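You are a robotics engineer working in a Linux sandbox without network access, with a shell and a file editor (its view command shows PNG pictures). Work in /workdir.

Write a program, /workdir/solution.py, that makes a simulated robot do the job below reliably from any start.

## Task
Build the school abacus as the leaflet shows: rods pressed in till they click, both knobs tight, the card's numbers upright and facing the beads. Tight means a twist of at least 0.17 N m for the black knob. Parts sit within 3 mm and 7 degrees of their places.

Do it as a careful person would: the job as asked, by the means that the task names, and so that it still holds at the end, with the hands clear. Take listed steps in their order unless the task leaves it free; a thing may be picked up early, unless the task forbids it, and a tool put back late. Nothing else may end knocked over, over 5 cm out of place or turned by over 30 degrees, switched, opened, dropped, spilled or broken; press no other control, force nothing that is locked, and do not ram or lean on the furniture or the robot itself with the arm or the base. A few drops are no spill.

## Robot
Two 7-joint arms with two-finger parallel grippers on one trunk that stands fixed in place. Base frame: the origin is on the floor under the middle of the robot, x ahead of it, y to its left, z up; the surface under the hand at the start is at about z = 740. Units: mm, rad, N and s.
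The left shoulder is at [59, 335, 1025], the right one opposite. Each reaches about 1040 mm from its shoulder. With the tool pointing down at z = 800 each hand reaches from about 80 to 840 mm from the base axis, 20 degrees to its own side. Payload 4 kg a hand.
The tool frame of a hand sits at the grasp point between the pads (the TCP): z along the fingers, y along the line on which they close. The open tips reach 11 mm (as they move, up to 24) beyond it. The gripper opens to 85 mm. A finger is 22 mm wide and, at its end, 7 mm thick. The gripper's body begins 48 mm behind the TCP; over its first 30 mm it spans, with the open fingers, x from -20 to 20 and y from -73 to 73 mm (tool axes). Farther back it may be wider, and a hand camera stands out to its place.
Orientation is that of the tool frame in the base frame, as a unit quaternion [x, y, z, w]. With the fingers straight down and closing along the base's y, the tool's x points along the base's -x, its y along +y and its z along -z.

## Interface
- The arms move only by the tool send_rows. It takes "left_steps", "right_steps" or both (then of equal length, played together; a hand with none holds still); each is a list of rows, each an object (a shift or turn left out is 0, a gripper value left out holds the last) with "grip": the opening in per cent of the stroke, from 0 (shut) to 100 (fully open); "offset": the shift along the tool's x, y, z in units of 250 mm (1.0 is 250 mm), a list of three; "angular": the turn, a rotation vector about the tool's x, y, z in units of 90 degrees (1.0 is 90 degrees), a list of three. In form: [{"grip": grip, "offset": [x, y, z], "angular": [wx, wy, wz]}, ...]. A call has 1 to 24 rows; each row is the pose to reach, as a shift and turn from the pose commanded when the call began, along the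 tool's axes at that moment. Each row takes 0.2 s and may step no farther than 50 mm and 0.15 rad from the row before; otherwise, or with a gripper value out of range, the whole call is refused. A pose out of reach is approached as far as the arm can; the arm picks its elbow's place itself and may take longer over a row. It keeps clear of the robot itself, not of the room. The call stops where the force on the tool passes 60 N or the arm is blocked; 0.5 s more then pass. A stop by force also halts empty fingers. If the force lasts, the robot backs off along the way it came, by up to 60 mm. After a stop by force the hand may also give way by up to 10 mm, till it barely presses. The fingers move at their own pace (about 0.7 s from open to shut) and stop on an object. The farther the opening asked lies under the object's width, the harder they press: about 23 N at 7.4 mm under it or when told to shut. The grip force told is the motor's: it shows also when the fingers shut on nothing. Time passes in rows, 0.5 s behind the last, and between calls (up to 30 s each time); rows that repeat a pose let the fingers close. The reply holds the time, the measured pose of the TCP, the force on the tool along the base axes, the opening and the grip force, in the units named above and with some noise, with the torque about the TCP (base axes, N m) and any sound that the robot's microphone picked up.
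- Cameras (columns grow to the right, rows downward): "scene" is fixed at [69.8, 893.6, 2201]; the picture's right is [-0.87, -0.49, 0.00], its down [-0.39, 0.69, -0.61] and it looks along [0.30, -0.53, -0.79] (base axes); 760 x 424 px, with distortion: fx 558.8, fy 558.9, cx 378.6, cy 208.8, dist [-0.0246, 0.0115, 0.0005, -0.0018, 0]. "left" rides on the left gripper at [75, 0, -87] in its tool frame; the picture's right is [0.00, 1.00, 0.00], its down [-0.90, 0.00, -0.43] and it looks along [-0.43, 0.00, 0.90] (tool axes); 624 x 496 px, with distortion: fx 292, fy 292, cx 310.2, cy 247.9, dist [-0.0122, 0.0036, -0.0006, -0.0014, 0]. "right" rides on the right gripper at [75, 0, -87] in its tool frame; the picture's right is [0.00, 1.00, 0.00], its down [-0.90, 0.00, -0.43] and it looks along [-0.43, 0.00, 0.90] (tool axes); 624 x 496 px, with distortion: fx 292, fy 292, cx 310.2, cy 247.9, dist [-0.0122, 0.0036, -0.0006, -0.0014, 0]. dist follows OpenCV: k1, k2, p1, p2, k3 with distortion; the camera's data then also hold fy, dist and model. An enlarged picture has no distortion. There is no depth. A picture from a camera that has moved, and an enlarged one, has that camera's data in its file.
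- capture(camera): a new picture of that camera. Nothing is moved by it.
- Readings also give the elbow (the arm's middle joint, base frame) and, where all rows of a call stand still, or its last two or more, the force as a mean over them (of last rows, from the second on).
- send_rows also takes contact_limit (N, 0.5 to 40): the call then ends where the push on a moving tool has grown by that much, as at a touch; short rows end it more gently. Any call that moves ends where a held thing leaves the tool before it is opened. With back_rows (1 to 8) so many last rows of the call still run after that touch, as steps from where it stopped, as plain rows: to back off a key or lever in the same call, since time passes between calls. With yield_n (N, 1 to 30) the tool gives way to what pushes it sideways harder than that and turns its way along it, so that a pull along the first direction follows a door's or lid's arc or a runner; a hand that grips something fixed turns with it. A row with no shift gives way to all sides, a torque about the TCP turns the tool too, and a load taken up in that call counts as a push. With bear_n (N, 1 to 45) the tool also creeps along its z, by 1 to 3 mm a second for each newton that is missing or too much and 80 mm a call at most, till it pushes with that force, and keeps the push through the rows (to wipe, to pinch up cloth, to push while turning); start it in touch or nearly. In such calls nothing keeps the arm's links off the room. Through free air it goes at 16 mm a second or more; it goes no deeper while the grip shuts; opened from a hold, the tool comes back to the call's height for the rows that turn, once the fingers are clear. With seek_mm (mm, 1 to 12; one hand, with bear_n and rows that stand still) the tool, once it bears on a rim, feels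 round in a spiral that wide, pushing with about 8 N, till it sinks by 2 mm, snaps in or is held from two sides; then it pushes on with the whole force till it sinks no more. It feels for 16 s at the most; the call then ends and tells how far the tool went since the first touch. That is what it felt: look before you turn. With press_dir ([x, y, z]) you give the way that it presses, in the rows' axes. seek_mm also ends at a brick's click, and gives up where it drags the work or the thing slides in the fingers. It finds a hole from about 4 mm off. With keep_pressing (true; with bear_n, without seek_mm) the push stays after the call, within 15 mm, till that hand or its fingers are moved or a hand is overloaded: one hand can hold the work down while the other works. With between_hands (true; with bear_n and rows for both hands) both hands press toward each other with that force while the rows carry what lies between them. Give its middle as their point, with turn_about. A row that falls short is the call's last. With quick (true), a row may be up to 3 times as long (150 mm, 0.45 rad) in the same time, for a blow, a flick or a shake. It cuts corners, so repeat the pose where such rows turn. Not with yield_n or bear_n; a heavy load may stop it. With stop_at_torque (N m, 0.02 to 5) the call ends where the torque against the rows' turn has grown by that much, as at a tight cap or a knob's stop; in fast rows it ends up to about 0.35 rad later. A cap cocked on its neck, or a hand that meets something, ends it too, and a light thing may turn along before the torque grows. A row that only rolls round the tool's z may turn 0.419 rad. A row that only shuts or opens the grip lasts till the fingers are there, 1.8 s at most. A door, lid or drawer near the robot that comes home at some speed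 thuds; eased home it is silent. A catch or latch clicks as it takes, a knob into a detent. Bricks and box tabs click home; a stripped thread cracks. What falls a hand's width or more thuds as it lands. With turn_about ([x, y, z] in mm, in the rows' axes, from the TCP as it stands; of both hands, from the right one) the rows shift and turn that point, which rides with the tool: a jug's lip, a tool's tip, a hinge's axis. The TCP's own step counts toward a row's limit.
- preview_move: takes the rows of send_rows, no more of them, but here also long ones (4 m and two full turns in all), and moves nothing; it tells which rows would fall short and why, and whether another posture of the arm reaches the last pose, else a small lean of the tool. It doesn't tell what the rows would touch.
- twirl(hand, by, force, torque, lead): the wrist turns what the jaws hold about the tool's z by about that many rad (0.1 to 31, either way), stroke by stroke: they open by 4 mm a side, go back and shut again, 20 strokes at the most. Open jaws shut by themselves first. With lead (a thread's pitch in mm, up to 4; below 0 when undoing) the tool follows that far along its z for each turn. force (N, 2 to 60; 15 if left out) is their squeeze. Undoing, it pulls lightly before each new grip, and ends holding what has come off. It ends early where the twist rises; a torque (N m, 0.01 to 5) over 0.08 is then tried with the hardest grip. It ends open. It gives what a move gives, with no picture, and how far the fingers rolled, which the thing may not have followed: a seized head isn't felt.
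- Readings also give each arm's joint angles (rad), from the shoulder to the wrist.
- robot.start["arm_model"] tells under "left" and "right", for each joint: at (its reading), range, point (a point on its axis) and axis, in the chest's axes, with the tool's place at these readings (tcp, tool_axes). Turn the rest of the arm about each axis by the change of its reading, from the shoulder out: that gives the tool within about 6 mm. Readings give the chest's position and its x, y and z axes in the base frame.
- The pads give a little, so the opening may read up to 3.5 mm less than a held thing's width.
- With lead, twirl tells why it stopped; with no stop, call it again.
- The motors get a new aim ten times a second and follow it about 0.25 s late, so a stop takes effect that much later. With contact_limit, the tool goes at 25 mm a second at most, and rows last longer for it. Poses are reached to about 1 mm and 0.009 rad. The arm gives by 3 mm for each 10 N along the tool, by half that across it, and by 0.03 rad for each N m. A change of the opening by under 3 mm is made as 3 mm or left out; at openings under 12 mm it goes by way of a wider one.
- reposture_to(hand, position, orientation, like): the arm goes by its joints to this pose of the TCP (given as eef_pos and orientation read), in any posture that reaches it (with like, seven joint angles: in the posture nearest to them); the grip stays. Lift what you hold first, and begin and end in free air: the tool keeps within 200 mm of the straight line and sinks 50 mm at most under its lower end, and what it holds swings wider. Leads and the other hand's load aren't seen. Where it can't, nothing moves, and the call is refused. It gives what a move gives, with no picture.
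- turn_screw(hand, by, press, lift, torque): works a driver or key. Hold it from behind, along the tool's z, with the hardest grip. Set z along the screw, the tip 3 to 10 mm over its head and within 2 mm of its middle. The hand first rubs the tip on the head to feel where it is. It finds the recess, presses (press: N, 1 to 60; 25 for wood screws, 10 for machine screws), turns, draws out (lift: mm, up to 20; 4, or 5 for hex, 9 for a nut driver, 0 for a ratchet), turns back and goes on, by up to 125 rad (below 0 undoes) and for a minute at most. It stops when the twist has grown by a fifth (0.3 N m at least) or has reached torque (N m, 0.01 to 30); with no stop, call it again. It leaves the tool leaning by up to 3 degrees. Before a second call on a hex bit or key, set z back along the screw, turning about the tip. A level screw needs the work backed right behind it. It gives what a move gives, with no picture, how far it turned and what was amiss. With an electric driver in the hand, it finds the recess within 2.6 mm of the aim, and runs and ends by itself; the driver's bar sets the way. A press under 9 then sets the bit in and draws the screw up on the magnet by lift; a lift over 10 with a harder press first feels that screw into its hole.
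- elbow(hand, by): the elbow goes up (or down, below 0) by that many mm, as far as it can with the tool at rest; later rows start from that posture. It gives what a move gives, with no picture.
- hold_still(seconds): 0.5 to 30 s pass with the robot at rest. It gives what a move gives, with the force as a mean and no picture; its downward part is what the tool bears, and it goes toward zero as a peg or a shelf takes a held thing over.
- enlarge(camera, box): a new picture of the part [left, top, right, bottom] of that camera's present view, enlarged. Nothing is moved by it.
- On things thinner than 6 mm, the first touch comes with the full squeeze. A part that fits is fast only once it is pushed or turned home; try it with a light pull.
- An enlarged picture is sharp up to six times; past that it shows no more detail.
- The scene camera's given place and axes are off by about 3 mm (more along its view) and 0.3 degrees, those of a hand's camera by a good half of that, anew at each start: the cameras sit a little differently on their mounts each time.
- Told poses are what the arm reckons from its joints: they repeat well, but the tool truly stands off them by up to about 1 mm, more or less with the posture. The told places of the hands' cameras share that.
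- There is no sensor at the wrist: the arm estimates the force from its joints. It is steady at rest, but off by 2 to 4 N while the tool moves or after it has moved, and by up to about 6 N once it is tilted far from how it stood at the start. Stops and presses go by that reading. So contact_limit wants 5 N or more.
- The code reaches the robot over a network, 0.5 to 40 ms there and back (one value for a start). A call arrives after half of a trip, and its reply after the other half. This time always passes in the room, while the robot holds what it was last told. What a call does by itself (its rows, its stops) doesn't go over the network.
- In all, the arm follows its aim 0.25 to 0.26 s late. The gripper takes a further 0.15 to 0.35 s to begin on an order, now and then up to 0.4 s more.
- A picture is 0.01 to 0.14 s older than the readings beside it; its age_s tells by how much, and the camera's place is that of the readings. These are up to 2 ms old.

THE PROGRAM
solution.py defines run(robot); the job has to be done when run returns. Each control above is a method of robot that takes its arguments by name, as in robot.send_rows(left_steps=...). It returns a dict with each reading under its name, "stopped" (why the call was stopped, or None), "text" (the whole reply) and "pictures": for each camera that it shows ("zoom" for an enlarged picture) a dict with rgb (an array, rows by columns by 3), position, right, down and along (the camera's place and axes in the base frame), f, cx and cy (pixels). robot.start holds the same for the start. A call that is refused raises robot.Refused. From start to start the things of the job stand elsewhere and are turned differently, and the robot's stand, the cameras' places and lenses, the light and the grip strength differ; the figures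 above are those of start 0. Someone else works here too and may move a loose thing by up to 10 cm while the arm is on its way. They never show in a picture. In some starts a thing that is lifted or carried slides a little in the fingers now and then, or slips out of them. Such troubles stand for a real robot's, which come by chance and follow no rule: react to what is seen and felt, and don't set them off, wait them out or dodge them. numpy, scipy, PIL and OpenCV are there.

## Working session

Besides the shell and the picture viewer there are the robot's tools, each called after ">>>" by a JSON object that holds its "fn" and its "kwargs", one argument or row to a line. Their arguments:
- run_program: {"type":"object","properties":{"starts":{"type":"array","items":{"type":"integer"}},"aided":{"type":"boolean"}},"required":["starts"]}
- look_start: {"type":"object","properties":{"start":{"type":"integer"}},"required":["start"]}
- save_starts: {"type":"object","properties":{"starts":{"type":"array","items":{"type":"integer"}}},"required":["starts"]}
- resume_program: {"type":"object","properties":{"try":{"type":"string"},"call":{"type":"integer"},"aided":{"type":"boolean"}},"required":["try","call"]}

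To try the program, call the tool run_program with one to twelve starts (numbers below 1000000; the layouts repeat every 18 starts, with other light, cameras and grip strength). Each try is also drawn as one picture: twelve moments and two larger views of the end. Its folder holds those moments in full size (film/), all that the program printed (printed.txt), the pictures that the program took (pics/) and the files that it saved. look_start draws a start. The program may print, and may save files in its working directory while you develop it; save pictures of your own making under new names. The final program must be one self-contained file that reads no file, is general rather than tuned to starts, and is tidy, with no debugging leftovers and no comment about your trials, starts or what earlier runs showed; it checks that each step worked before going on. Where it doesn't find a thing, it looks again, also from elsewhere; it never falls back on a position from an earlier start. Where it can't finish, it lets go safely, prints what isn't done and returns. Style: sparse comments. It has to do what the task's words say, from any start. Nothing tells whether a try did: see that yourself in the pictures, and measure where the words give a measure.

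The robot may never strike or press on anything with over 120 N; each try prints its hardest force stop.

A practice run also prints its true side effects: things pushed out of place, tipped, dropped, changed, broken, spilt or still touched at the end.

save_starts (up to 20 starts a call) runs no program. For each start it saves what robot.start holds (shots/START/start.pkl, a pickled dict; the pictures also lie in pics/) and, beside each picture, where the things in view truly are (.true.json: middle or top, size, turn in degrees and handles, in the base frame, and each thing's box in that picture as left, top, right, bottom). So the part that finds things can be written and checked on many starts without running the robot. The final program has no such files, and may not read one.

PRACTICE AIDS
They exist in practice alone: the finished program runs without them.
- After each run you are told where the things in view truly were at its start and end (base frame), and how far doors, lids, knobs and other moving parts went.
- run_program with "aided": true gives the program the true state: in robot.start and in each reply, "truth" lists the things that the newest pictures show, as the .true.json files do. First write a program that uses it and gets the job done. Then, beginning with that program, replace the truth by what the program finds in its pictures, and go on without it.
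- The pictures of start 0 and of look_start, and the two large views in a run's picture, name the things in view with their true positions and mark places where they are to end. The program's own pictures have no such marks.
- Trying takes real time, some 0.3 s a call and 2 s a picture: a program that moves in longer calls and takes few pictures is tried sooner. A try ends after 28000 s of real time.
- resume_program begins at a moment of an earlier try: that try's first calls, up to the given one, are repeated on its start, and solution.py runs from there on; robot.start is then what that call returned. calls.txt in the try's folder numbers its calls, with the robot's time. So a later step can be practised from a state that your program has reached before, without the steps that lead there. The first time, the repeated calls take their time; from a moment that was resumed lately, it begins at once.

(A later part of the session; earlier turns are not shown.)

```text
truly, at the start (base frame, mm): red bead middle [672.0, 79.0, 759.0], turned 95.0 degrees; red bead middle [665.0, 145.0, 759.0], turned -90.0 degrees; red bead middle [548.0, 333.0, 753.0], turned -4.0 degrees; yellow bead middle [675.0, 8.0, 759.0], turned 32.0 degrees; yellow bead middle [611.0, 365.0, 747.0], turned -2.0 degrees; green bead middle [715.0, 251.0, 747.0], turned 136.0 degrees; green bead middle [402.0, 260.0, 747.0], turned -52.0 degrees; green bead middle [412.0, 91.0, 753.0], turned 143.0 degrees; green bead middle [620.0, 118.0, 759.0], turned 6.0 degrees; blue bead middle [620.0, 218.0, 759.0], turned 64.0 degrees; blue bead middle [433.0, 318.0, 759.0], turned 158.0 degrees; top rail middle [460.0, -60.0, 765.0], turned -90.0 degrees; number card middle [643.0, -330.0, 814.0],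 turned -90.0 degrees; steel rod middle [467.0, -261.0, 798.0], turned -90.0 degrees; steel rod middle [467.0, -307.0, 798.0], turned -90.0 degrees; steel rod middle [467.0, -354.0, 798.0], turned -90.0 degrees
truly, at the end (base frame, mm): red bead middle [553.0, 11.0, 795.0], turned 92.0 degrees; red bead middle [552.0, 11.0, 781.0], turned -97.0 degrees; red bead middle [553.0, 12.0, 809.0], turned 23.0 degrees; yellow bead middle [552.0, -37.0, 795.0], turned 19.0 degrees; yellow bead middle [552.0, -37.0, 781.0], turned 9.0 degrees; green bead middle [553.0, -85.0, 809.0], turned -179.0 degrees; green bead middle [552.0, -85.0, 795.0], turned -59.0 degrees; green bead middle [553.0, -84.0, 823.0], turned 114.0 degrees; green bead middle [553.0, -84.0, 781.0], turned 9.0 degrees; blue bead middle [478.0, 22.0, 765.0], turned 83.0 degrees; blue bead middle [552.0, -132.0, 781.0], turned 154.0 degrees; top rail middle [458.0, -60.0, 765.0], turned -90.0 degrees; number card middle [646.0, -330.0, 814.0], turned -90.0 degrees; steel rod middle [553.0, 12.0, 806.0], turned -90.0 degrees; steel rod middle [553.0, -36.0, 806.0], turned -90.0 degrees; steel rod middle [553.0, -84.0, 806.0], turned -90.0 degrees
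ay(thing, direct) or self.make_room(thing, neighbours, direct)
                                         ~~~~~~~~~~~~~~^^^^^^^^^^^^^^^^^^^^^^^^^^^
  File "solution.py", line 1524, in make_room
    if not any(way() for way in (ways if self.drag_first else reversed(ways))):
           ~~~^^^^^^^^^^^^^^^^^^^^^^^^^^^^^^^^^^^^^^^^^^^^^^^^^^^^^^^^^^^^^^^^
  File "solution.py", line 1524, in <genexpr>
    if not any(way() for way in (ways if self.drag_first else reversed(ways))):
               ~~~^^
  File "solution.py", line 1522, in <lambda>
    ways = [lambda: self.drag(thing), lambda: self.relay(thing, onward, BY_FEEL)]
                    ~~~~~~~~~^^^^^^^
  File "solution.py", line 1928, in g
    try: r=f(s,*a,**k)
           ~^^^^^^^^^^
  File "solution.py", line 1529, in drag
    plan = self.plan_drag(thing)
  File "solution.py", line 1931, in g
    if post and not (name=='survey_table' and _S['n']==n0): _w(name,'=',post(s,r,*a))
                                                                        ~~~~^^^^^^^^
  File "solution.py", line 1941, in <lambda>
    for _n in ('plan_relay','plan_rod_relay','find_rod','plan_drag'): _wrapm(Job,_n,lambda s,r,*a:_f(r),False)
                                                                                                  ~~^^^
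  File "solution.py", line 1872, in _f
    if isinstance(x,Plan): return 'P[c%.1f %s above %s sink %s]'%(x.cost,_f(x.grasp),_f(x.above),x.sink and round(x.sink))
                                                                         ~~^^^^^^^^^
  File "solution.py", line 1871, in _f
    if isinstance(x,Grasp): return 'G[%s c%.1f %s hold%s gap%s]'%(x.arm.side[0],x.cost,_f(x.pose),np.round(x.hold,1),x.gap)
                                                                                                  ~~~~~~~~^^^^^^^^^^
    return _wrapfunc(a, 'round', decimals=decimals, out=out)
    return _wrapit(obj, method, *args, **kwds)
    result = getattr(arr, method)(*args, **kwds)
TypeError: unsupported operand type(s) for *: 'NoneType' and 'float'

start 136: the program ran to its end; ended at 1469 s after 872 calls; force stops 0; side effects: none; picture: runs/044_start136/film.png
truly, at the start (base frame, mm): red bead middle [614.0, 495.0, 747.0], turned -177.0 degrees; red bead middle [732.0, 265.0, 747.0], turned 8.0 degrees; red bead middle [494.0, 377.0, 759.0], turned 148.0 degrees; yellow bead middle [513.0, 259.0, 759.0], turned -147.0 degrees; yellow bead middle [713.0, 71.0, 753.0], turned 85.0 degrees; green bead middle [722.0, 443.0, 747.0], turned 74.0 degrees; green bead middle [508.0, 468.0, 759.0], turned -25.0 degrees; green bead middle [408.0, 146.0, 752.0], turned 109.0 degrees; green bead middle [460.0, 498.0, 747.0], turned -171.0 degrees; blue bead middle [593.0, 449.0, 759.0], turned -79.0 degrees; blue bead middle [697.0, 155.0, 759.0], turned -63.0 degrees; top rail middle [460.0, 90.0, 765.0], turned -90.0 degrees; number card middle [643.0, -180.0, 814.0], turned -90.0 degrees; steel rod middle [466.0, -111.0, 798.0], turned -90.0 degrees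; steel rod middle [466.0, -157.0, 798.0], turned -90.0 degrees; steel rod middle [466.0, -204.0, 798.0], turned -90.0 degrees
truly, at the end (base frame, mm): red bead middle [552.0, 161.0, 795.0], turned -177.0 degrees; red bead middle [551.0, 161.0, 809.0], turned 70.0 degrees; red bead middle [552.0, 161.0, 781.0], turned 158.0 degrees; yellow bead middle [552.0, 113.0, 781.0], turned -140.0 degrees; yellow bead middle [577.0, 140.0, 781.0], turned 153.0 degrees; green bead middle [552.0, 65.0, 823.0], turned 113.0 degrees; green bead middle [553.0, 66.0, 781.0], turned -22.0 degrees; green bead middle [552.0, 65.0, 809.0], turned 173.0 degrees; green bead middle [553.0, 65.0, 795.0], turned -172.0 degrees; blue bead middle [552.0, 18.0, 781.0], turned -73.0 degrees; blue bead middle [624.0, 71.0, 759.0], turned -158.0 degrees; top rail middle [456.0, 90.0, 765.0], turned -85.0 degrees; number card middle [645.0, -180.0, 814.0], turned -90.0 degrees; steel rod middle [552.0, 161.0, 806.0], turned -90.0 degrees; steel rod middle [552.0, 113.0, 806.0], turned -90.0 degrees; steel rod middle [552.0, 65.0, 806.0], turned -90.0 degrees
drop 1 yellow [188.  82. -27.] t180 ok 45 s
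recover: no yellow part is to be seen
recover: no yellow part is to be seen
recover: no yellow part is to be seen
recover: no yellow part is to be seen
recover: no yellow part is to be seen
recover: no yellow part is to be seen
recover: no yellow part is to be seen
recover: no yellow part is to be seen
drop 2 yellow [25. 51.  7.] t180 FAILED at call 548
drop 3 green counted as on its rod: unseen or on its rod
drop 4 blue [121.  77.  -9.] t90 ok 55 s
drop 5 blue [-67. 131.  -9.] t90 ok 60 s
drop 6 blue [ 69. 185. -15.] t0 ok 36 s
drop 7 blue [-60. 144. -15.] t0 ok 35 s
drop 8 blue [-59. 105. -15.] t0 ok 31 s
drop 9 blue [ 72. -19. -15.] t180 ok 40 s
real 1415 sim 1468.6 calls 872

start 137: the program ran to its end; ended at 1880 s after 1143 calls; force stops 0; side effects: bead yellow on the floor; picture: runs/044_start137/film.png
truly, at the start (base frame, mm): red bead middle [716.0, 107.0, 759.0], turned 83.0 degrees; red bead middle [729.0, 390.0, 759.0], turned 166.0 degrees; red bead middle [449.0, 220.0, 747.0], turned -1.0 degrees; yellow bead middle [749.0, 58.0, 759.0], turned -168.0 degrees; yellow bead middle [457.0, 328.0, 753.0], turned -84.0 degrees; green bead middle [793.0, 353.0, 747.0], turned 54.0 degrees; green bead middle [595.0, 298.0, 759.0], turned 66.0 degrees; green bead middle [716.0, 186.0, 759.0], turned -158.0 degrees; green bead middle [484.0, 441.0, 747.0], turned -108.0 degrees; blue bead middle [531.0, 352.0, 759.0], turned -6.0 degrees; blue bead middle [442.0, 122.0, 747.0], turned 94.0 degrees; top rail middle [510.0, 40.0, 765.0], turned -90.0 degrees; number card middle [693.0, -230.0, 814.0], turned -90.0 degrees; steel rod middle [517.0, -161.0, 798.0], turned -90.0 degrees; steel rod middle [517.0, -207.0, 798.0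], turned -90.0 degrees; steel rod middle [517.0, -254.0, 798.0], turned -90.0 degrees
truly, at the end (base frame, mm): red bead middle [601.0, 112.0, 809.0], turned 82.0 degrees; red bead middle [601.0, 112.0, 795.0], turned 165.0 degrees; red bead middle [602.0, 112.0, 781.0], turned -60.0 degrees; yellow bead middle [480.0, -277.0, 7.0], turned 23.0 degrees; yellow bead middle [601.0, 64.0, 781.0], turned 85.0 degrees; green bead middle [602.0, 16.0, 823.0], turned 38.0 degrees; green bead middle [602.0, 16.0, 781.0], turned 70.0 degrees; green bead middle [602.0, 16.0, 809.0], turned -139.0 degrees; green bead middle [602.0, 16.0, 795.0], turned -106.0 degrees; blue bead middle [736.0, 60.0, 759.0], turned -105.0 degrees; blue bead middle [602.0, -32.0, 781.0], turned 176.0 degrees; top rail middle [509.0, 40.0, 765.0], turned -89.0 degrees; number card middle [695.0, -230.0, 814.0], turned -90.0 degrees; steel rod middle [602.0, 111.0, 806.0], turned -135.0 degrees; steel rod middle [602.0, 63.0, 806.0], turned -90.0 degrees; steel rod middle [602.0, 15.0, 806.0], turned -90.0 degrees
drop 1 yellow [ 175. -180.  -27.] t180 ok 55 s
recover: no yellow part is to be seen
recover: no yellow part is to be seen
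recover: no yellow part is to be seen
recover: no yellow part is to be seen
recover: no yellow part is to be seen
recover: no yellow part is to be seen
recover: no yellow part is to be seen
recover: no yellow part is to be seen
drop 2 yellow [-122. -316. -767.] t0 FAILED at call 483
drop 3 green [ 78. -19. -15.] t0 ok 31 s
drop 4 green [128. -78.  -9.] t90 ok 64 s
drop 5 green [24. -5.  7.] t0 ok 44 s
drop 6 green [-51.  20. -11.] t150 ok 57 s
drop 7 green [-150.   96.  -22.] t132 ok 55 s
drop 8 green [163. -74. -27.] t180 ok 36 s
recover: no blue part is to be seen
recover: no blue part is to be seen
recover: no blue part is to be seen
recover: no blue part is to be seen
recover: no blue part is to be seen
recover: no blue part is to be seen
recover: no blue part is to be seen
drop 9 blue [-21. -80.  12.] t40 ok 451 s
drop 10 blue [133.  22. -15.] t0 ok 46 s
real 1666 sim 1879.9 calls 1143

start 138: the program crashed; ended at 1129 s after 657 calls; force stops 0; side effects: none; picture: runs/044_start138/film.png
truly, at the start (base frame, mm): red bead middle [707.0, 263.0, 759.0], turned 39.0 degrees; red bead middle [720.0, 323.0, 759.0], turned -132.0 degrees; red bead middle [589.0, 348.0, 759.0], turned 121.0 degrees; yellow bead middle [520.0, 254.0, 759.0], turned 76.0 degrees; yellow bead middle [668.0, 357.0, 759.0], turned -46.0 degrees; green bead middle [772.0, 349.0, 747.0], turned 83.0 degrees; green bead middle [497.0, 498.0, 747.0], turned 124.0 degrees; green bead middle [599.0, 402.0, 759.0], turned 57.0 degrees; green bead middle [458.0, 275.0, 752.0], turned 4.0 degrees; blue bead middle [703.0, 160.0, 759.0], turned -109.0 degrees; blue bead middle [621.0, 504.0, 747.0], turned -46.0 degrees; top rail middle [510.0, 90.0, 765.0], turned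 -90.0 degrees; number card middle [693.0, -180.0, 814.0], turned -90.0 degrees; steel rod middle [516.0, -111.0, 798.0], turned -90.0 degrees; steel rod middle [516.0, -157.0, 798.0], turned -90.0 degrees; steel rod middle [516.0, -204.0, 798.0], turned -90.0 degrees
truly, at the end (base frame, mm): red bead middle [603.0, 162.0, 781.0], turned 44.0 degrees; red bead middle [602.0, 162.0, 795.0], turned -128.0 degrees; red bead middle [602.0, 162.0, 809.0], turned 130.0 degrees; yellow bead middle [602.0, 114.0, 781.0], turned 80.0 degrees; yellow bead middle [633.0, 129.0, 781.0], turned -145.0 degrees; green bead middle [603.0, 65.0, 823.0], turned 158.0 degrees; green bead middle [602.0, 67.0, 795.0], turned 126.0 degrees; green bead middle [602.0, 66.0, 781.0], turned 58.0 degrees; green bead middle [603.0, 67.0, 809.0], turned -15.0 degrees; blue bead middle [603.0, 18.0, 781.0], turned -104.0 degrees; blue bead middle [622.0, 84.0, 781.0], turned 156.0 degrees; top rail middle [510.0, 90.0, 765.0], turned -90.0 degrees; number card middle [695.0, -180.0, 814.0], turned -90.0 degrees; steel rod middle [603.0, 162.0, 806.0], turned -60.0 degrees; steel rod middle [603.0, 114.0, 806.0], turned -135.0 degrees; steel rod middle [603.0, 66.0, 806.0], turned -90.0 degrees
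ay(thing, direct) or self.make_room(thing, neighbours, direct)
                                         ~~~~~~~~~~~~~~^^^^^^^^^^^^^^^^^^^^^^^^^^^
  File "solution.py", line 1524, in make_room
    if not any(way() for way in (ways if self.drag_first else reversed(ways))):
           ~~~^^^^^^^^^^^^^^^^^^^^^^^^^^^^^^^^^^^^^^^^^^^^^^^^^^^^^^^^^^^^^^^^
  File "solution.py", line 1524, in <genexpr>
    if not any(way() for way in (ways if self.drag_first else reversed(ways))):
               ~~~^^
  File "solution.py", line 1522, in <lambda>
    ways = [lambda: self.drag(thing), lambda: self.relay(thing, onward, BY_FEEL)]
                    ~~~~~~~~~^^^^^^^
  File "solution.py", line 1928, in g
    try: r=f(s,*a,**k)
           ~^^^^^^^^^^
  File "solution.py", line 1529, in drag
    plan = self.plan_drag(thing)
  File "solution.py", line 1931, in g
    if post and not (name=='survey_table' and _S['n']==n0): _w(name,'=',post(s,r,*a))
                                                                        ~~~~^^^^^^^^
  File "solution.py", line 1941, in <lambda>
    for _n in ('plan_relay','plan_rod_relay','find_rod','plan_drag'): _wrapm(Job,_n,lambda s,r,*a:_f(r),False)
                                                                                                  ~~^^^
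  File "solution.py", line 1872, in _f
    if isinstance(x,Plan): return 'P[c%.1f %s above %s sink %s]'%(x.cost,_f(x.grasp),_f(x.above),x.sink and round(x.sink))
                                                                         ~~^^^^^^^^^
  File "solution.py", line 1871, in _f
    if isinstance(x,Grasp): return 'G[%s c%.1f %s hold%s gap%s]'%(x.arm.side[0],x.cost,_f(x.pose),np.round(x.hold,1),x.gap)
                                                                                                  ~~~~~~~~^^^^^^^^^^
    return _wrapfunc(a, 'round', decimals=decimals, out=out)
    return _wrapit(obj, method, *args, **kwds)
    result = getattr(arr, method)(*args, **kwds)
TypeError: unsupported operand type(s) for *: 'NoneType' and 'float'

start 139: the program crashed; ended at 1006 s after 629 calls; force stops 0; side effects: none; picture: runs/044_start139/film.png
truly, at the start (base frame, mm): red bead middle [429.0, 269.0, 759.0], turned 130.0 degrees; red bead middle [674.0, 313.0, 759.0], turned 104.0 degrees; red bead middle [499.0, 244.0, 759.0], turned 95.0 degrees; yellow bead middle [428.0, 363.0, 759.0], turned -178.0 degrees; yellow bead middle [632.0, 148.0, 759.0], turned -100.0 degrees; green bead middle [756.0, 255.0, 747.0], turned 127.0 degrees; green bead middle [443.0, 215.0, 759.0], turned 45.0 degrees; green bead middle [626.0, 364.0, 759.0], turned 59.0 degrees; green bead middle [715.0, 6.0, 753.0], turned -67.0 degrees; blue bead middle [411.0, 92.0, 753.0], turned -135.0 degrees; blue bead middle [540.0, 409.0, 747.0], turned -169.0 degrees; top rail middle [460.0, -10.0, 765.0], turned -90.0 degrees; number card middle [643.0, -280.0, 814.0], turned -90.0 degrees; steel rod middle [467.0, -211.0, 798.0], turned -90.0 degrees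; steel rod middle [467.0, -257.0, 798.0], turned -90.0 degrees; steel rod middle [467.0, -304.0, 798.0], turned -90.0 degrees
truly, at the end (base frame, mm): red bead middle [553.0, 62.0, 795.0], turned 132.0 degrees; red bead middle [552.0, 62.0, 809.0], turned 104.0 degrees; red bead middle [552.0, 61.0, 781.0], turned 97.0 degrees; yellow bead middle [552.0, 14.0, 795.0], turned -173.0 degrees; yellow bead middle [552.0, 15.0, 781.0], turned -96.0 degrees; green bead middle [553.0, -33.0, 809.0], turned 64.0 degrees; green bead middle [553.0, -34.0, 795.0], turned 43.0 degrees; green bead middle [552.0, -34.0, 781.0], turned 55.0 degrees; green bead middle [170.0, -47.0, 53.0], turned -88.0 degrees; blue bead middle [552.0, -83.0, 781.0], turned -84.0 degrees; blue bead middle [570.0, -54.0, 781.0], turned -128.0 degrees; top rail middle [451.0, -10.0, 765.0], turned -97.0 degrees; number card middle [646.0, -280.0, 814.0], turned -90.0 degrees; steel rod middle [552.0, 62.0, 806.0], turned -92.0 degrees; steel rod middle [552.0, 14.0, 806.0], turned -90.0 degrees; steel rod middle [553.0, -34.0, 806.0], turned -91.0 degrees
ay(thing, direct) or self.make_room(thing, neighbours, direct)
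                                         ~~~~~~~~~~~~~~^^^^^^^^^^^^^^^^^^^^^^^^^^^
  File "solution.py", line 1524, in make_room
    if not any(way() for way in (ways if self.drag_first else reversed(ways))):
           ~~~^^^^^^^^^^^^^^^^^^^^^^^^^^^^^^^^^^^^^^^^^^^^^^^^^^^^^^^^^^^^^^^^
  File "solution.py", line 1524, in <genexpr>
    if not any(way() for way in (ways if self.drag_first else reversed(ways))):
               ~~~^^
  File "solution.py", line 1522, in <lambda>
    ways = [lambda: self.drag(thing), lambda: self.relay(thing, onward, BY_FEEL)]
                    ~~~~~~~~~^^^^^^^
  File "solution.py", line 1928, in g
    try: r=f(s,*a,**k)
           ~^^^^^^^^^^
  File "solution.py", line 1529, in drag
    plan = self.plan_drag(thing)
  File "solution.py", line 1931, in g
    if post and not (name=='survey_table' and _S['n']==n0): _w(name,'=',post(s,r,*a))
                                                                        ~~~~^^^^^^^^
  File "solution.py", line 1941, in <lambda>
    for _n in ('plan_relay','plan_rod_relay','find_rod','plan_drag'): _wrapm(Job,_n,lambda s,r,*a:_f(r),False)
                                                                                                  ~~^^^
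  File "solution.py", line 1872, in _f
    if isinstance(x,Plan): return 'P[c%.1f %s above %s sink %s]'%(x.cost,_f(x.grasp),_f(x.above),x.sink and round(x.sink))
                                                                         ~~^^^^^^^^^
  File "solution.py", line 1871, in _f
    if isinstance(x,Grasp): return 'G[%s c%.1f %s hold%s gap%s]'%(x.arm.side[0],x.cost,_f(x.pose),np.round(x.hold,1),x.gap)
                                                                                                  ~~~~~~~~^^^^^^^^^^
    return _wrapfunc(a, 'round', decimals=decimals, out=out)
    return _wrapit(obj, method, *args, **kwds)
    result = getattr(arr, method)(*args, **kwds)
TypeError: unsupported operand type(s) for *: 'NoneType' and 'float'

start 140: the program crashed; ended at 680 s after 399 calls; force stops 0; side effects: none; picture: runs/044_start140/film.png
truly, at the start (base frame, mm): red bead middle [741.0, 300.0, 759.0], turned -54.0 degrees; red bead middle [839.0, 382.0, 747.0], turned 44.0 degrees; red bead middle [535.0, 367.0, 759.0], turned 88.0 degrees; yellow bead middle [504.0, 92.0, 753.0], turned 101.0 degrees; yellow bead middle [641.0, 450.0, 759.0], turned -92.0 degrees; green bead middle [772.0, 404.0, 759.0], turned -93.0 degrees; green bead middle [808.0, 162.0, 753.0], turned -76.0 degrees; green bead middle [733.0, 227.0, 759.0], turned -53.0 degrees; green bead middle [814.0, 216.0, 747.0], turned 151.0 degrees; blue bead middle [777.0, 105.0, 759.0], turned -118.0 degrees; blue bead middle [560.0, 469.0, 759.0], turned 108.0 degrees; top rail middle [560.0, 90.0, 765.0], turned -90.0 degrees; number card middle [743.0, -180.0, 814.0], turned -90.0 degrees; steel rod middle [567.0, -111.0, 798.0], turned -90.0 degrees; steel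 rod middle [567.0, -157.0, 798.0], turned -90.0 degrees; steel rod middle [567.0, -204.0, 798.0], turned -90.0 degrees
truly, at the end (base frame, mm): red bead middle [651.0, 162.0, 795.0], turned -56.0 degrees; red bead middle [652.0, 161.0, 809.0], turned -47.0 degrees; red bead middle [652.0, 162.0, 781.0], turned 68.0 degrees; yellow bead middle [651.0, 113.0, 795.0], turned -7.0 degrees; yellow bead middle [651.0, 113.0, 781.0], turned -94.0 degrees; green bead middle [652.0, 65.0, 795.0], turned -110.0 degrees; green bead middle [651.0, 65.0, 823.0], turned -50.0 degrees; green bead middle [652.0, 66.0, 781.0], turned -79.0 degrees; green bead middle [652.0, 65.0, 809.0], turned 96.0 degrees; blue bead middle [651.0, 18.0, 781.0], turned -168.0 degrees; blue bead middle [669.0, 134.0, 781.0], turned -77.0 degrees; top rail middle [560.0, 90.0, 765.0], turned -90.0 degrees; number card middle [745.0, -180.0, 814.0], turned -90.0 degrees; steel rod middle [652.0, 162.0, 806.0], turned -135.0 degrees; steel rod middle [652.0, 114.0, 806.0], turned -120.0 degrees; steel rod middle [652.0, 66.0, 806.0], turned -150.0 degrees
ay(thing, direct) or self.make_room(thing, neighbours, direct)
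                                         ~~~~~~~~~~~~~~^^^^^^^^^^^^^^^^^^^^^^^^^^^
  File "solution.py", line 1524, in make_room
    if not any(way() for way in (ways if self.drag_first else reversed(ways))):
           ~~~^^^^^^^^^^^^^^^^^^^^^^^^^^^^^^^^^^^^^^^^^^^^^^^^^^^^^^^^^^^^^^^^
  File "solution.py", line 1524, in <genexpr>
    if not any(way() for way in (ways if self.drag_first else reversed(ways))):
               ~~~^^
  File "solution.py", line 1522, in <lambda>
    ways = [lambda: self.drag(thing), lambda: self.relay(thing, onward, BY_FEEL)]
                    ~~~~~~~~~^^^^^^^
  File "solution.py", line 1928, in g
    try: r=f(s,*a,**k)
           ~^^^^^^^^^^
  File "solution.py", line 1529, in drag
    plan = self.plan_drag(thing)
  File "solution.py", line 1931, in g
    if post and not (name=='survey_table' and _S['n']==n0): _w(name,'=',post(s,r,*a))
                                                                        ~~~~^^^^^^^^
  File "solution.py", line 1941, in <lambda>
    for _n in ('plan_relay','plan_rod_relay','find_rod','plan_drag'): _wrapm(Job,_n,lambda s,r,*a:_f(r),False)
                                                                                                  ~~^^^
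  File "solution.py", line 1872, in _f
    if isinstance(x,Plan): return 'P[c%.1f %s above %s sink %s]'%(x.cost,_f(x.grasp),_f(x.above),x.sink and round(x.sink))
                                                                         ~~^^^^^^^^^
  File "solution.py", line 1871, in _f
    if isinstance(x,Grasp): return 'G[%s c%.1f %s hold%s gap%s]'%(x.arm.side[0],x.cost,_f(x.pose),np.round(x.hold,1),x.gap)
                                                                                                  ~~~~~~~~^^^^^^^^^^
    return _wrapfunc(a, 'round', decimals=decimals, out=out)
    return _wrapit(obj, method, *args, **kwds)
    result = getattr(arr, method)(*args, **kwds)
TypeError: unsupported operand type(s) for *: 'NoneType' and 'float'

start 141: the program ran to its end; ended at 960 s after 551 calls; force stops 0; side effects: none; picture: runs/044_start141/film.png
truly, at the start (base frame, mm): red bead middle [549.0, 511.0, 747.0], turned 131.0 degrees; red bead middle [770.0, 259.0, 759.0], turned -141.0 degrees; red bead middle [649.0, 458.0, 759.0], turned 97.0 degrees; yellow bead middle [796.0, 72.0, 759.0], turned -148.0 degrees; yellow bead middle [608.0, 286.0, 759.0], turned 27.0 degrees; green bead middle [783.0, 337.0, 759.0], turned 96.0 degrees; green bead middle [635.0, 381.0, 759.0], turned 81.0 degrees; green bead middle [507.0, 297.0, 751.0], turned 55.0 degrees; green bead middle [712.0, 366.0, 759.0], turned -56.0 degrees; blue bead middle [760.0, 119.0, 759.0], turned -89.0 degrees; blue bead middle [719.0, 442.0, 759.0], turned -132.0 degrees; top rail middle [560.0, 90.0, 765.0], turned -90.0 degrees; number card middle [743.0, -180.0, 814.0], turned -90.0 degrees; steel rod middle [566.0, -111.0, 798.0], turned -90.0 degrees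; steel rod middle [566.0, -157.0, 798.0], turned -90.0 degrees; steel rod middle [566.0, -204.0, 798.0], turned -90.0 degrees
truly, at the end (base frame, mm): red bead middle [652.0, 161.0, 795.0], turned 130.0 degrees; red bead middle [652.0, 161.0, 809.0], turned -95.0 degrees; red bead middle [652.0, 162.0, 781.0], turned 102.0 degrees; yellow bead middle [651.0, 113.0, 795.0], turned 130.0 degrees; yellow bead middle [652.0, 113.0, 781.0], turned -15.0 degrees; green bead middle [741.0, 45.0, 759.0], turned 151.0 degrees; green bead middle [651.0, 66.0, 781.0], turned 87.0 degrees; green bead middle [652.0, 65.0, 809.0], turned -8.0 degrees; green bead middle [652.0, 65.0, 795.0], turned -23.0 degrees; blue bead middle [665.0, 92.0, 787.0], turned -25.0 degrees; blue bead middle [651.0, 17.0, 781.0], turned -136.0 degrees; top rail middle [560.0, 90.0, 765.0], turned -90.0 degrees; number card middle [745.0, -180.0, 814.0], turned -90.0 degrees; steel rod middle [652.0, 161.0, 806.0], turned -135.0 degrees; steel rod middle [652.0, 113.0, 806.0], turned -120.0 degrees; steel rod middle [652.0, 65.0, 806.0], turned -150.0 degrees
drop 1 green [203.  33. -27.] t0 ok 38 s
drop 2 green [-57.  53. -15.] t180 ok 34 s
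drop 3 green counted as on its rod: [44. -2.  7.] t180
drop 4 blue [-11. -53.  13.] t127 ok 60 s
recover: there is no room to take the part
recover: there is no room to take the part
recover: there is no room to take the part
recover: there is no room to take the part
recover: there is no room to take the part
recover: there is no room to take the part
recover: there is no room to take the part
recover: there is no room to take the part
drop 5 blue [13.  4. 13.] t50 FAILED at call 551
real 1045 sim 960.1 calls 551

start 142: the program crashed; ended at 1413 s after 824 calls; force stops 0; side effects: none; picture: runs/044_start142/film.png
truly, at the start (base frame, mm): red bead middle [819.0, -42.0, 747.0], turned 4.0 degrees; red bead middle [827.0, 262.0, 747.0], turned 91.0 degrees; red bead middle [506.0, -47.0, 747.0], turned -169.0 degrees; yellow bead middle [583.0, 349.0, 747.0], turned 98.0 degrees; yellow bead middle [522.0, 353.0, 747.0], turned 135.0 degrees; green bead middle [781.0, 125.0, 759.0], turned -40.0 degrees; green bead middle [750.0, 45.0, 759.0], turned 121.0 degrees; green bead middle [579.0, 295.0, 759.0], turned -115.0 degrees; green bead middle [506.0, 225.0, 747.0], turned -94.0 degrees; blue bead middle [634.0, 114.0, 759.0], turned 8.0 degrees; blue bead middle [730.0, 132.0, 759.0], turned -158.0 degrees; top rail middle [560.0, -60.0, 765.0], turned -90.0 degrees; number card middle [743.0, -330.0, 814.0], turned -90.0 degrees; steel rod middle [567.0, -261.0, 798.0], turned -90.0 degrees; steel rod middle [567.0, -307.0, 798.0], turned -90.0 degrees; steel rod middle [567.0, -354.0, 798.0], turned -90.0 degrees
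truly, at the end (base frame, mm): red bead middle [651.0, 11.0, 809.0], turned 100.0 degrees; red bead middle [651.0, 12.0, 795.0], turned 38.0 degrees; red bead middle [652.0, 12.0, 781.0], turned -125.0 degrees; yellow bead middle [716.0, -46.0, 764.0], turned 98.0 degrees; yellow bead middle [652.0, -37.0, 781.0], turned 141.0 degrees; green bead middle [651.0, -85.0, 809.0], turned -56.0 degrees; green bead middle [651.0, -85.0, 795.0], turned 81.0 degrees; green bead middle [652.0, -85.0, 781.0], turned 179.0 degrees; green bead middle [675.0, -4.0, 781.0], turned -18.0 degrees; blue bead middle [634.0, 114.0, 759.0], turned 8.0 degrees; blue bead middle [730.0, 132.0, 759.0], turned -158.0 degrees; top rail middle [557.0, -60.0, 765.0], turned -88.0 degrees; number card middle [746.0, -330.0, 814.0], turned -90.0 degrees; steel rod middle [652.0, 12.0, 806.0], turned -120.0 degrees; steel rod middle [652.0, -36.0, 806.0], turned -105.0 degrees; steel rod middle [652.0, -84.0, 806.0], turned -90.0 degrees
ay(thing, direct) or self.make_room(thing, neighbours, direct)
                                         ~~~~~~~~~~~~~~^^^^^^^^^^^^^^^^^^^^^^^^^^^
  File "solution.py", line 1524, in make_room
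    if not any(way() for way in (ways if self.drag_first else reversed(ways))):
           ~~~^^^^^^^^^^^^^^^^^^^^^^^^^^^^^^^^^^^^^^^^^^^^^^^^^^^^^^^^^^^^^^^^
  File "solution.py", line 1524, in <genexpr>
    if not any(way() for way in (ways if self.drag_first else reversed(ways))):
               ~~~^^
  File "solution.py", line 1522, in <lambda>
    ways = [lambda: self.drag(thing), lambda: self.relay(thing, onward, BY_FEEL)]
                    ~~~~~~~~~^^^^^^^
  File "solution.py", line 1928, in g
    try: r=f(s,*a,**k)
           ~^^^^^^^^^^
  File "solution.py", line 1529, in drag
    plan = self.plan_drag(thing)
  File "solution.py", line 1931, in g
    if post and not (name=='survey_table' and _S['n']==n0): _w(name,'=',post(s,r,*a))
                                                                        ~~~~^^^^^^^^
  File "solution.py", line 1941, in <lambda>
    for _n in ('plan_relay','plan_rod_relay','find_rod','plan_drag'): _wrapm(Job,_n,lambda s,r,*a:_f(r),False)
                                                                                                  ~~^^^
  File "solution.py", line 1872, in _f
    if isinstance(x,Plan): return 'P[c%.1f %s above %s sink %s]'%(x.cost,_f(x.grasp),_f(x.above),x.sink and round(x.sink))
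                                                                         ~~^^^^^^^^^
  File "solution.py", line 1871, in _f
    if isinstance(x,Grasp): return 'G[%s c%.1f %s hold%s gap%s]'%(x.arm.side[0],x.cost,_f(x.pose),np.round(x.hold,1),x.gap)
                                                                                                  ~~~~~~~~^^^^^^^^^^
    return _wrapfunc(a, 'round', decimals=decimals, out=out)
    return _wrapit(obj, method, *args, **kwds)
    result = getattr(arr, method)(*args, **kwds)
TypeError: unsupported operand type(s) for *: 'NoneType' and 'float'

start 143: the program crashed; ended at 615 s after 341 calls; force stops 0; side effects: none; picture: runs/044_start143/film.png
truly, at the start (base frame, mm): red bead middle [548.0, 292.0, 759.0], turned 142.0 degrees; red bead middle [635.0, 391.0, 747.0], turned -158.0 degrees; red bead middle [549.0, 241.0, 759.0], turned -53.0 degrees; yellow bead middle [374.0, 251.0, 759.0], turned 159.0 degrees; yellow bead middle [673.0, 72.0, 747.0], turned -66.0 degrees; green bead middle [698.0, 237.0, 747.0], turned 134.0 degrees; green bead middle [351.0, 388.0, 747.0], turned 176.0 degrees; green bead middle [444.0, 264.0, 759.0], turned -18.0 degrees; green bead middle [441.0, 397.0, 747.0], turned -76.0 degrees; blue bead middle [552.0, 174.0, 759.0], turned 12.0 degrees; blue bead middle [568.0, 341.0, 759.0], turned 73.0 degrees; top rail middle [410.0, -10.0, 765.0], turned -90.0 degrees; number card middle [593.0, -280.0, 814.0], turned -90.0 degrees; steel rod middle [416.0, -211.0, 798.0], turned -90.0 degrees; steel rod middle [416.0, -257.0, 798.0], turned -90.0 degrees; steel rod middle [416.0, -304.0, 798.0], turned -90.0 degrees
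truly, at the end (base frame, mm): red bead middle [503.0, 61.0, 781.0], turned 142.0 degrees; red bead middle [503.0, 61.0, 809.0], turned -158.0 degrees; red bead middle [503.0, 61.0, 795.0], turned -51.0 degrees; yellow bead middle [503.0, 13.0, 781.0], turned 165.0 degrees; yellow bead middle [503.0, 14.0, 795.0], turned -22.0 degrees; green bead middle [483.0, -16.0, 781.0], turned -102.0 degrees; green bead middle [502.0, -35.0, 795.0], turned 175.0 degrees; green bead middle [502.0, -34.0, 781.0], turned -18.0 degrees; green bead middle [502.0, -35.0, 809.0], turned -67.0 degrees; blue bead middle [552.0, 174.0, 759.0], turned 12.0 degrees; blue bead middle [568.0, 341.0, 759.0], turned 73.0 degrees; top rail middle [410.0, -10.0, 765.0], turned -90.0 degrees; number card middle [595.0, -280.0, 814.0], turned -90.0 degrees; steel rod middle [503.0, 61.0, 806.0], turned 60.0 degrees; steel rod middle [503.0, 13.0, 806.0], turned -90.0 degrees; steel rod middle [503.0, -35.0, 806.0], turned -89.0 degrees
ay(thing, direct) or self.make_room(thing, neighbours, direct)
                                         ~~~~~~~~~~~~~~^^^^^^^^^^^^^^^^^^^^^^^^^^^
  File "solution.py", line 1524, in make_room
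    if not any(way() for way in (ways if self.drag_first else reversed(ways))):
           ~~~^^^^^^^^^^^^^^^^^^^^^^^^^^^^^^^^^^^^^^^^^^^^^^^^^^^^^^^^^^^^^^^^
  File "solution.py", line 1524, in <genexpr>
    if not any(way() for way in (ways if self.drag_first else reversed(ways))):
               ~~~^^
  File "solution.py", line 1522, in <lambda>
    ways = [lambda: self.drag(thing), lambda: self.relay(thing, onward, BY_FEEL)]
                    ~~~~~~~~~^^^^^^^
  File "solution.py", line 1928, in g
    try: r=f(s,*a,**k)
           ~^^^^^^^^^^
  File "solution.py", line 1529, in drag
    plan = self.plan_drag(thing)
  File "solution.py", line 1931, in g
    if post and not (name=='survey_table' and _S['n']==n0): _w(name,'=',post(s,r,*a))
                                                                        ~~~~^^^^^^^^
  File "solution.py", line 1941, in <lambda>
    for _n in ('plan_relay','plan_rod_relay','find_rod','plan_drag'): _wrapm(Job,_n,lambda s,r,*a:_f(r),False)
                                                                                                  ~~^^^
  File "solution.py", line 1872, in _f
    if isinstance(x,Plan): return 'P[c%.1f %s above %s sink %s]'%(x.cost,_f(x.grasp),_f(x.above),x.sink and round(x.sink))
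                                                                         ~~^^^^^^^^^
  File "solution.py", line 1871, in _f
    if isinstance(x,Grasp): return 'G[%s c%.1f %s hold%s gap%s]'%(x.arm.side[0],x.cost,_f(x.pose),np.round(x.hold,1),x.gap)
                                                                                                  ~~~~~~~~^^^^^^^^^^
    return _wrapfunc(a, 'round', decimals=decimals, out=out)
    return _wrapit(obj, method, *args, **kwds)
    result = getattr(arr, method)(*args, **kwds)
TypeError: unsupported operand type(s) for *: 'NoneType' and 'float'
```

```bash
cd /workdir; ls; md5sum solution.py final_v28.py; wc -l src/*.py; cat trace.py; cat exp_base.py
```

```text
dev.py
dev2.py
devlib.py
ed.py
exp.py
exp_base.py
exp_card.py
exp_drop.py
exp_edge.py
exp_short.py
exp_slip.py
exp_tw.py
exp_tw2.py
exp_tw3.py
fake.py
final_v26.py
final_v27.py
final_v28.py
geo.py
mont.py
old
pics
runs
sheet.py
shots
solution.py
src
start0
t_cal.py
t_card.py
t_cnt.py
t_corner.py
t_drag.py
t_drop.py
t_edge.py
t_far.py
t_far2.py
t_fit.py
t_hold.py
t_knob.py
t_loose.py
t_low.py
t_marg.py
t_ov.py
t_rod.py
t_rp.py
t_spot.py
t_sv.py
t_via.py
t_why.py
tl.py
tmp
tr.py
trace.py
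ec068d5cc0ac81260c050d12990582e4  solution.py
c81aa7c10c08e5e48cd3fcb7ede786af  final_v28.py
  243 src/a_motion.py
  187 src/b_vision.py
  106 src/b_vision2.py
  127 src/b_vision3.py
   68 src/b_vision4.py
   65 src/c_room.py
  292 src/d_bench.py
  227 src/e_plan.py
  505 src/f_job.py
 1820 total


# ---- dev tracer
import time as _t, pickle as _pk
_T=open('trace.txt','w'); _LOG=[]; _J=[]; _S=dict(n=0,t=0,pic=None,truth=None,job=None,depth=0)
def _w(*a): print('%4d %5.0f'%(_S['n'],_S['t']),' '*_S['depth'],*a,file=_T,flush=True)
def _loc(p):
    k=_S['job'].kit
    return '(%.1f %.1f %.1f)'%tuple(k.local(np.array(p,float)) if k else p)
def _f(x):
    if isinstance(x,Thing): return '%s%s%s'%(x.kind,_loc(x.p),'' if x.axis is None else ' t%.0f/%.0f'%(math.acos(np.clip(x.axis[2],-1,1))/DEG,math.atan2(x.axis[1],x.axis[0])/DEG))
    if isinstance(x,Pose): return '%s y%.0f l%.0f'%(_loc(x.p),x.yaw/DEG,x.lean/DEG)
    if isinstance(x,Kit): return 'K%s %.2f'%(_loc(x.origin),x.yaw/DEG)
    if isinstance(x,Arm): return x.side[0]
    if isinstance(x,Grasp): return 'G[%s c%.1f %s hold%s gap%s]'%(x.arm.side[0],x.cost,_f(x.pose),np.round(x.hold,1),x.gap)
    if isinstance(x,Plan): return 'P[c%.1f %s above %s sink %s]'%(x.cost,_f(x.grasp),_f(x.above),x.sink and round(x.sink))
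    if isinstance(x,(float,np.floating)): return '%.2f'%x
    if isinstance(x,(str,int)) or x is None: return str(x)
    if isinstance(x,tuple): return ' '.join(map(_f,x))
    if isinstance(x,View): return 'pic%s'%x.no
    return '.'
class _Robot:
    def __init__(s,r): s._r=r; s.start=r.start; s.Refused=r.Refused
    def __getattr__(s,name):
        def call(**k):
            _S['n']+=1
            try: r=getattr(s._r,name)(**k)
            except s.Refused as e: _w('REFUSED',name,e); raise
            _S['t']=r.get('time_s',_S['t'])
            for sd in ('left','right'):
                j=r.get(sd+'_joint angles')
                if j and j!=_S.get(sd):
                    _J.append((_S['n'],sd,j,r[sd+'_eef_pos'],r[sd+'_orientation']))
                    if j[5]<0.25 and (_S.get(sd) or [0]*5+[1])[5]>=0.25: _w('WRIST',sd,np.round(j,2),_loc(r[sd+'_eef_pos']))
                    _S[sd]=j
            extra=[l for l in r['text'].split('\n') if l and not l.startswith(('left_','right_','chest','time_s')) and 'joints allow' not in l]
            if r.get('pictures'):
                _S['truth']=r.get('truth')
            elif extra and not (len(extra)==1 and 'changed by as much as was asked' in extra[0]): _w('  !',name,' | '.join(extra)[:420])
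            return r
        return call
_vi=View.__init__
def _view(s,picture,white,*a):
    _vi(s,picture,white,*a); s.no=_S['n']; s.truth=_S['truth']
    _LOG.append(dict(no=s.no,white=white,eye=a,kit=_S['job'] and _S['job'].kit and tuple(_S['job'].kit),truth=s.truth,
        picture=dict(picture,rgb=cv2.imencode('.jpg',picture['rgb'],[1,97,cv2.IMWRITE_JPEG_SAMPLING_FACTOR,cv2.IMWRITE_JPEG_SAMPLING_FACTOR_444])[1]),
        arms=_S['job'] and {a.side:(a.p,a.axes,a.gap) for a in _S['job'].arms},notes=[]))
View.__init__=_view
def _note(view,*a):
    for e in _LOG[::-1]:
        if e['no']==view.no: e['notes'].append(a); return
def _plain(x): return [_plain(y) for y in x] if isinstance(x,(tuple,list)) else x if isinstance(x,(np.ndarray,str,float,int,type(None))) else None
def _wrapf(name):
    f=globals()[name]
    def g(*a,**k):
        r=f(*a,**k); views=[v for x in a for v in (x if isinstance(x,list) else [x]) if isinstance(v,View)]
        for v in views: _note(v,name,_plain(a),_plain(r))
        ex=''
        t=r[0] if isinstance(r,tuple) and isinstance(r[0],Thing) else r
        if name=='track': ex='d=%s'%np.round(r[0]-a[1].p,1)
        if isinstance(t,Thing) and views[-1].truth:
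            T=[x for x in views[-1].truth if t.kind in x['name']]
            if T: x=min(T,key=lambda x:np.linalg.norm(t.p-x['centre'])); ex+=' err=%s t%s'%(np.round(t.p-x['centre'],1),x['tilt'])
        _w(name,'pic%d'%views[0].no,'->',_f(r),ex); return r
    globals()[name]=g
def _wrapm(cls,name,post=None,pre=True):
    f=getattr(cls,name)
    def g(s,*a,**k):
        n0=_S['n']
        if pre: _w(name,*map(_f,a))
        _S['depth']+=pre
        try: r=f(s,*a,**k)
        except Exception as e: _w('XX',name,repr(e)); raise
        finally: _S['depth']-=pre
        if post and not (name=='survey_table' and _S['n']==n0): _w(name,'=',post(s,r,*a))
        return r
    setattr(cls,name,g)
for _n in ('fit_rod','fit_thing','track','find_holder','find_rail','find_card','count_beads'): _wrapf(_n)
for _n in ('attempt','take','carry','put_back','survey','untangle','inspect','drag'): _wrapm(Job,_n)
_wrapm(Job,'feel_in',lambda s,r,*a:_loc(s.held.grasp.arm.p))
_wrapm(Job,'feel_height',lambda s,r,*a:_f(r),False)
_wrapm(Job,'orient',lambda s,r,arm,*a:'%s %s %.2f'%(arm.side,s.kit.origin.round(2),s.kit.yaw/DEG),False)
_wrapm(Job,'calibrate',lambda s,r,arm:'%s %s %s %.2f'%(arm.side,arm.eye_shift.round(1),s.kit.origin.round(2),s.kit.yaw/DEG),False)
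_wrapm(Job,'survey_table',lambda s,r:' '.join(map(_f,s.loose)),False)
for _n in ('plan_relay','plan_rod_relay','find_rod','plan_drag'): _wrapm(Job,_n,lambda s,r,*a:_f(r),False)
_sr=spot_rods
def spot_rods(view,kit):
    r=_sr(view,kit); _w('spot_rods','pic%d'%view.no,*map(_f,r)); return r
_wrapm(Arm,'lower',lambda s,r,z,*a:'%s z%.1f (asked %.1f) F%s gap%.1f'%(_loc(s.p),r,z,s.force,s.gap),False)
_wrapm(Arm,'grip',lambda s,r,g:'%s -> %.1f at %s F%s'%(g,s.gap,_loc(s.p),s.force),False)
_ji=Job.__init__
def _job(s,robot): _ji(s,robot); _S['job']=s
Job.__init__=_job
_run=run
def run(robot):
    t0=_t.time()
    try: _run(_Robot(robot))
    finally:
        _pk.dump(_LOG,open('log.pkl','wb')); _pk.dump(_J,open('joints.pkl','wb')); print('real',round(_t.time()-t0),'sim',_S['t'],'calls',_S['n'])

def run(robot):
    job=Job(robot); job.attempt('kit',job.set_up)
    rng=np.random.default_rng(int(abs(job.kit.origin[0]*1e5))%99991)
    for c in COLUMNS: job.attempt('rod',job.stand_rod,c)
    for c in COLUMNS: job.attempt('press',job.press_rod,c)
    first=['yellow','green','green','blue'][int(rng.integers(4))]; order=list(COLUMNS); drops=0
    def where(kind):
        seen={}
        for e in _LOG[n0:]:
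            for t in e['truth'] or []:
                q=job.kit.local(np.array(t['centre'],float))
                if t['name']==kind+' bead' and np.hypot(q[0],q[1]-COLUMNS[kind])>6: return '%s t%s'%(q.round(),t['tilt'])
        return 'unseen or on its rod'
    for c in order:
        for k in range(BEADS[c]-1): job.attempt('bead',job.thread_bead,c,k+1)
        if order.index(c)>=order.index(first):
            plan=job.attempt('fetch',job.fetch,c,job.plan_bead); ok=True
            for _ in range(6):
                if drops>=NDROP: break
                drops+=1; arm=plan.grasp.arm
                u,v=rng.uniform(-22,28),rng.uniform(COLUMNS[c]-25,105)
                goal=plan.above._replace(p=plan.above.p+job.kit.at(u,v,0)-job.kit.at(0,COLUMNS[c],0)+13*UP)
                try: job.carry(goal)
                except Trouble as e: print('carry',e)
                job.release(40); robot.hold_still(seconds=1); n0=len(_LOG); _w('DROP',drops,c,round(u),round(v)); t0=_S['t']
                job.oriented.clear(); job.surveyed=False
                job.count(c,job.nearer(job.kit.at(0,COLUMNS[c],0)))
                if job.stacks[c]>=BEADS[c]: print('drop',drops,c,'counted as on its rod:',where(c)); ok=None; break
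                try: plan=job.attempt('recover',job.fetch,c,job.plan_bead); print('drop',drops,c,where(c),'ok %.0f s'%(_S['t']-t0))
                except Trouble: print('drop',drops,c,where(c),'FAILED at call',_S['n']); ok=False; break
            if ok: job.put_back(); job.surveyed=False
            if drops>=NDROP or c=='blue': break
            if not ok: continue
        job.attempt('bead',job.thread_bead,c,BEADS[c])
```

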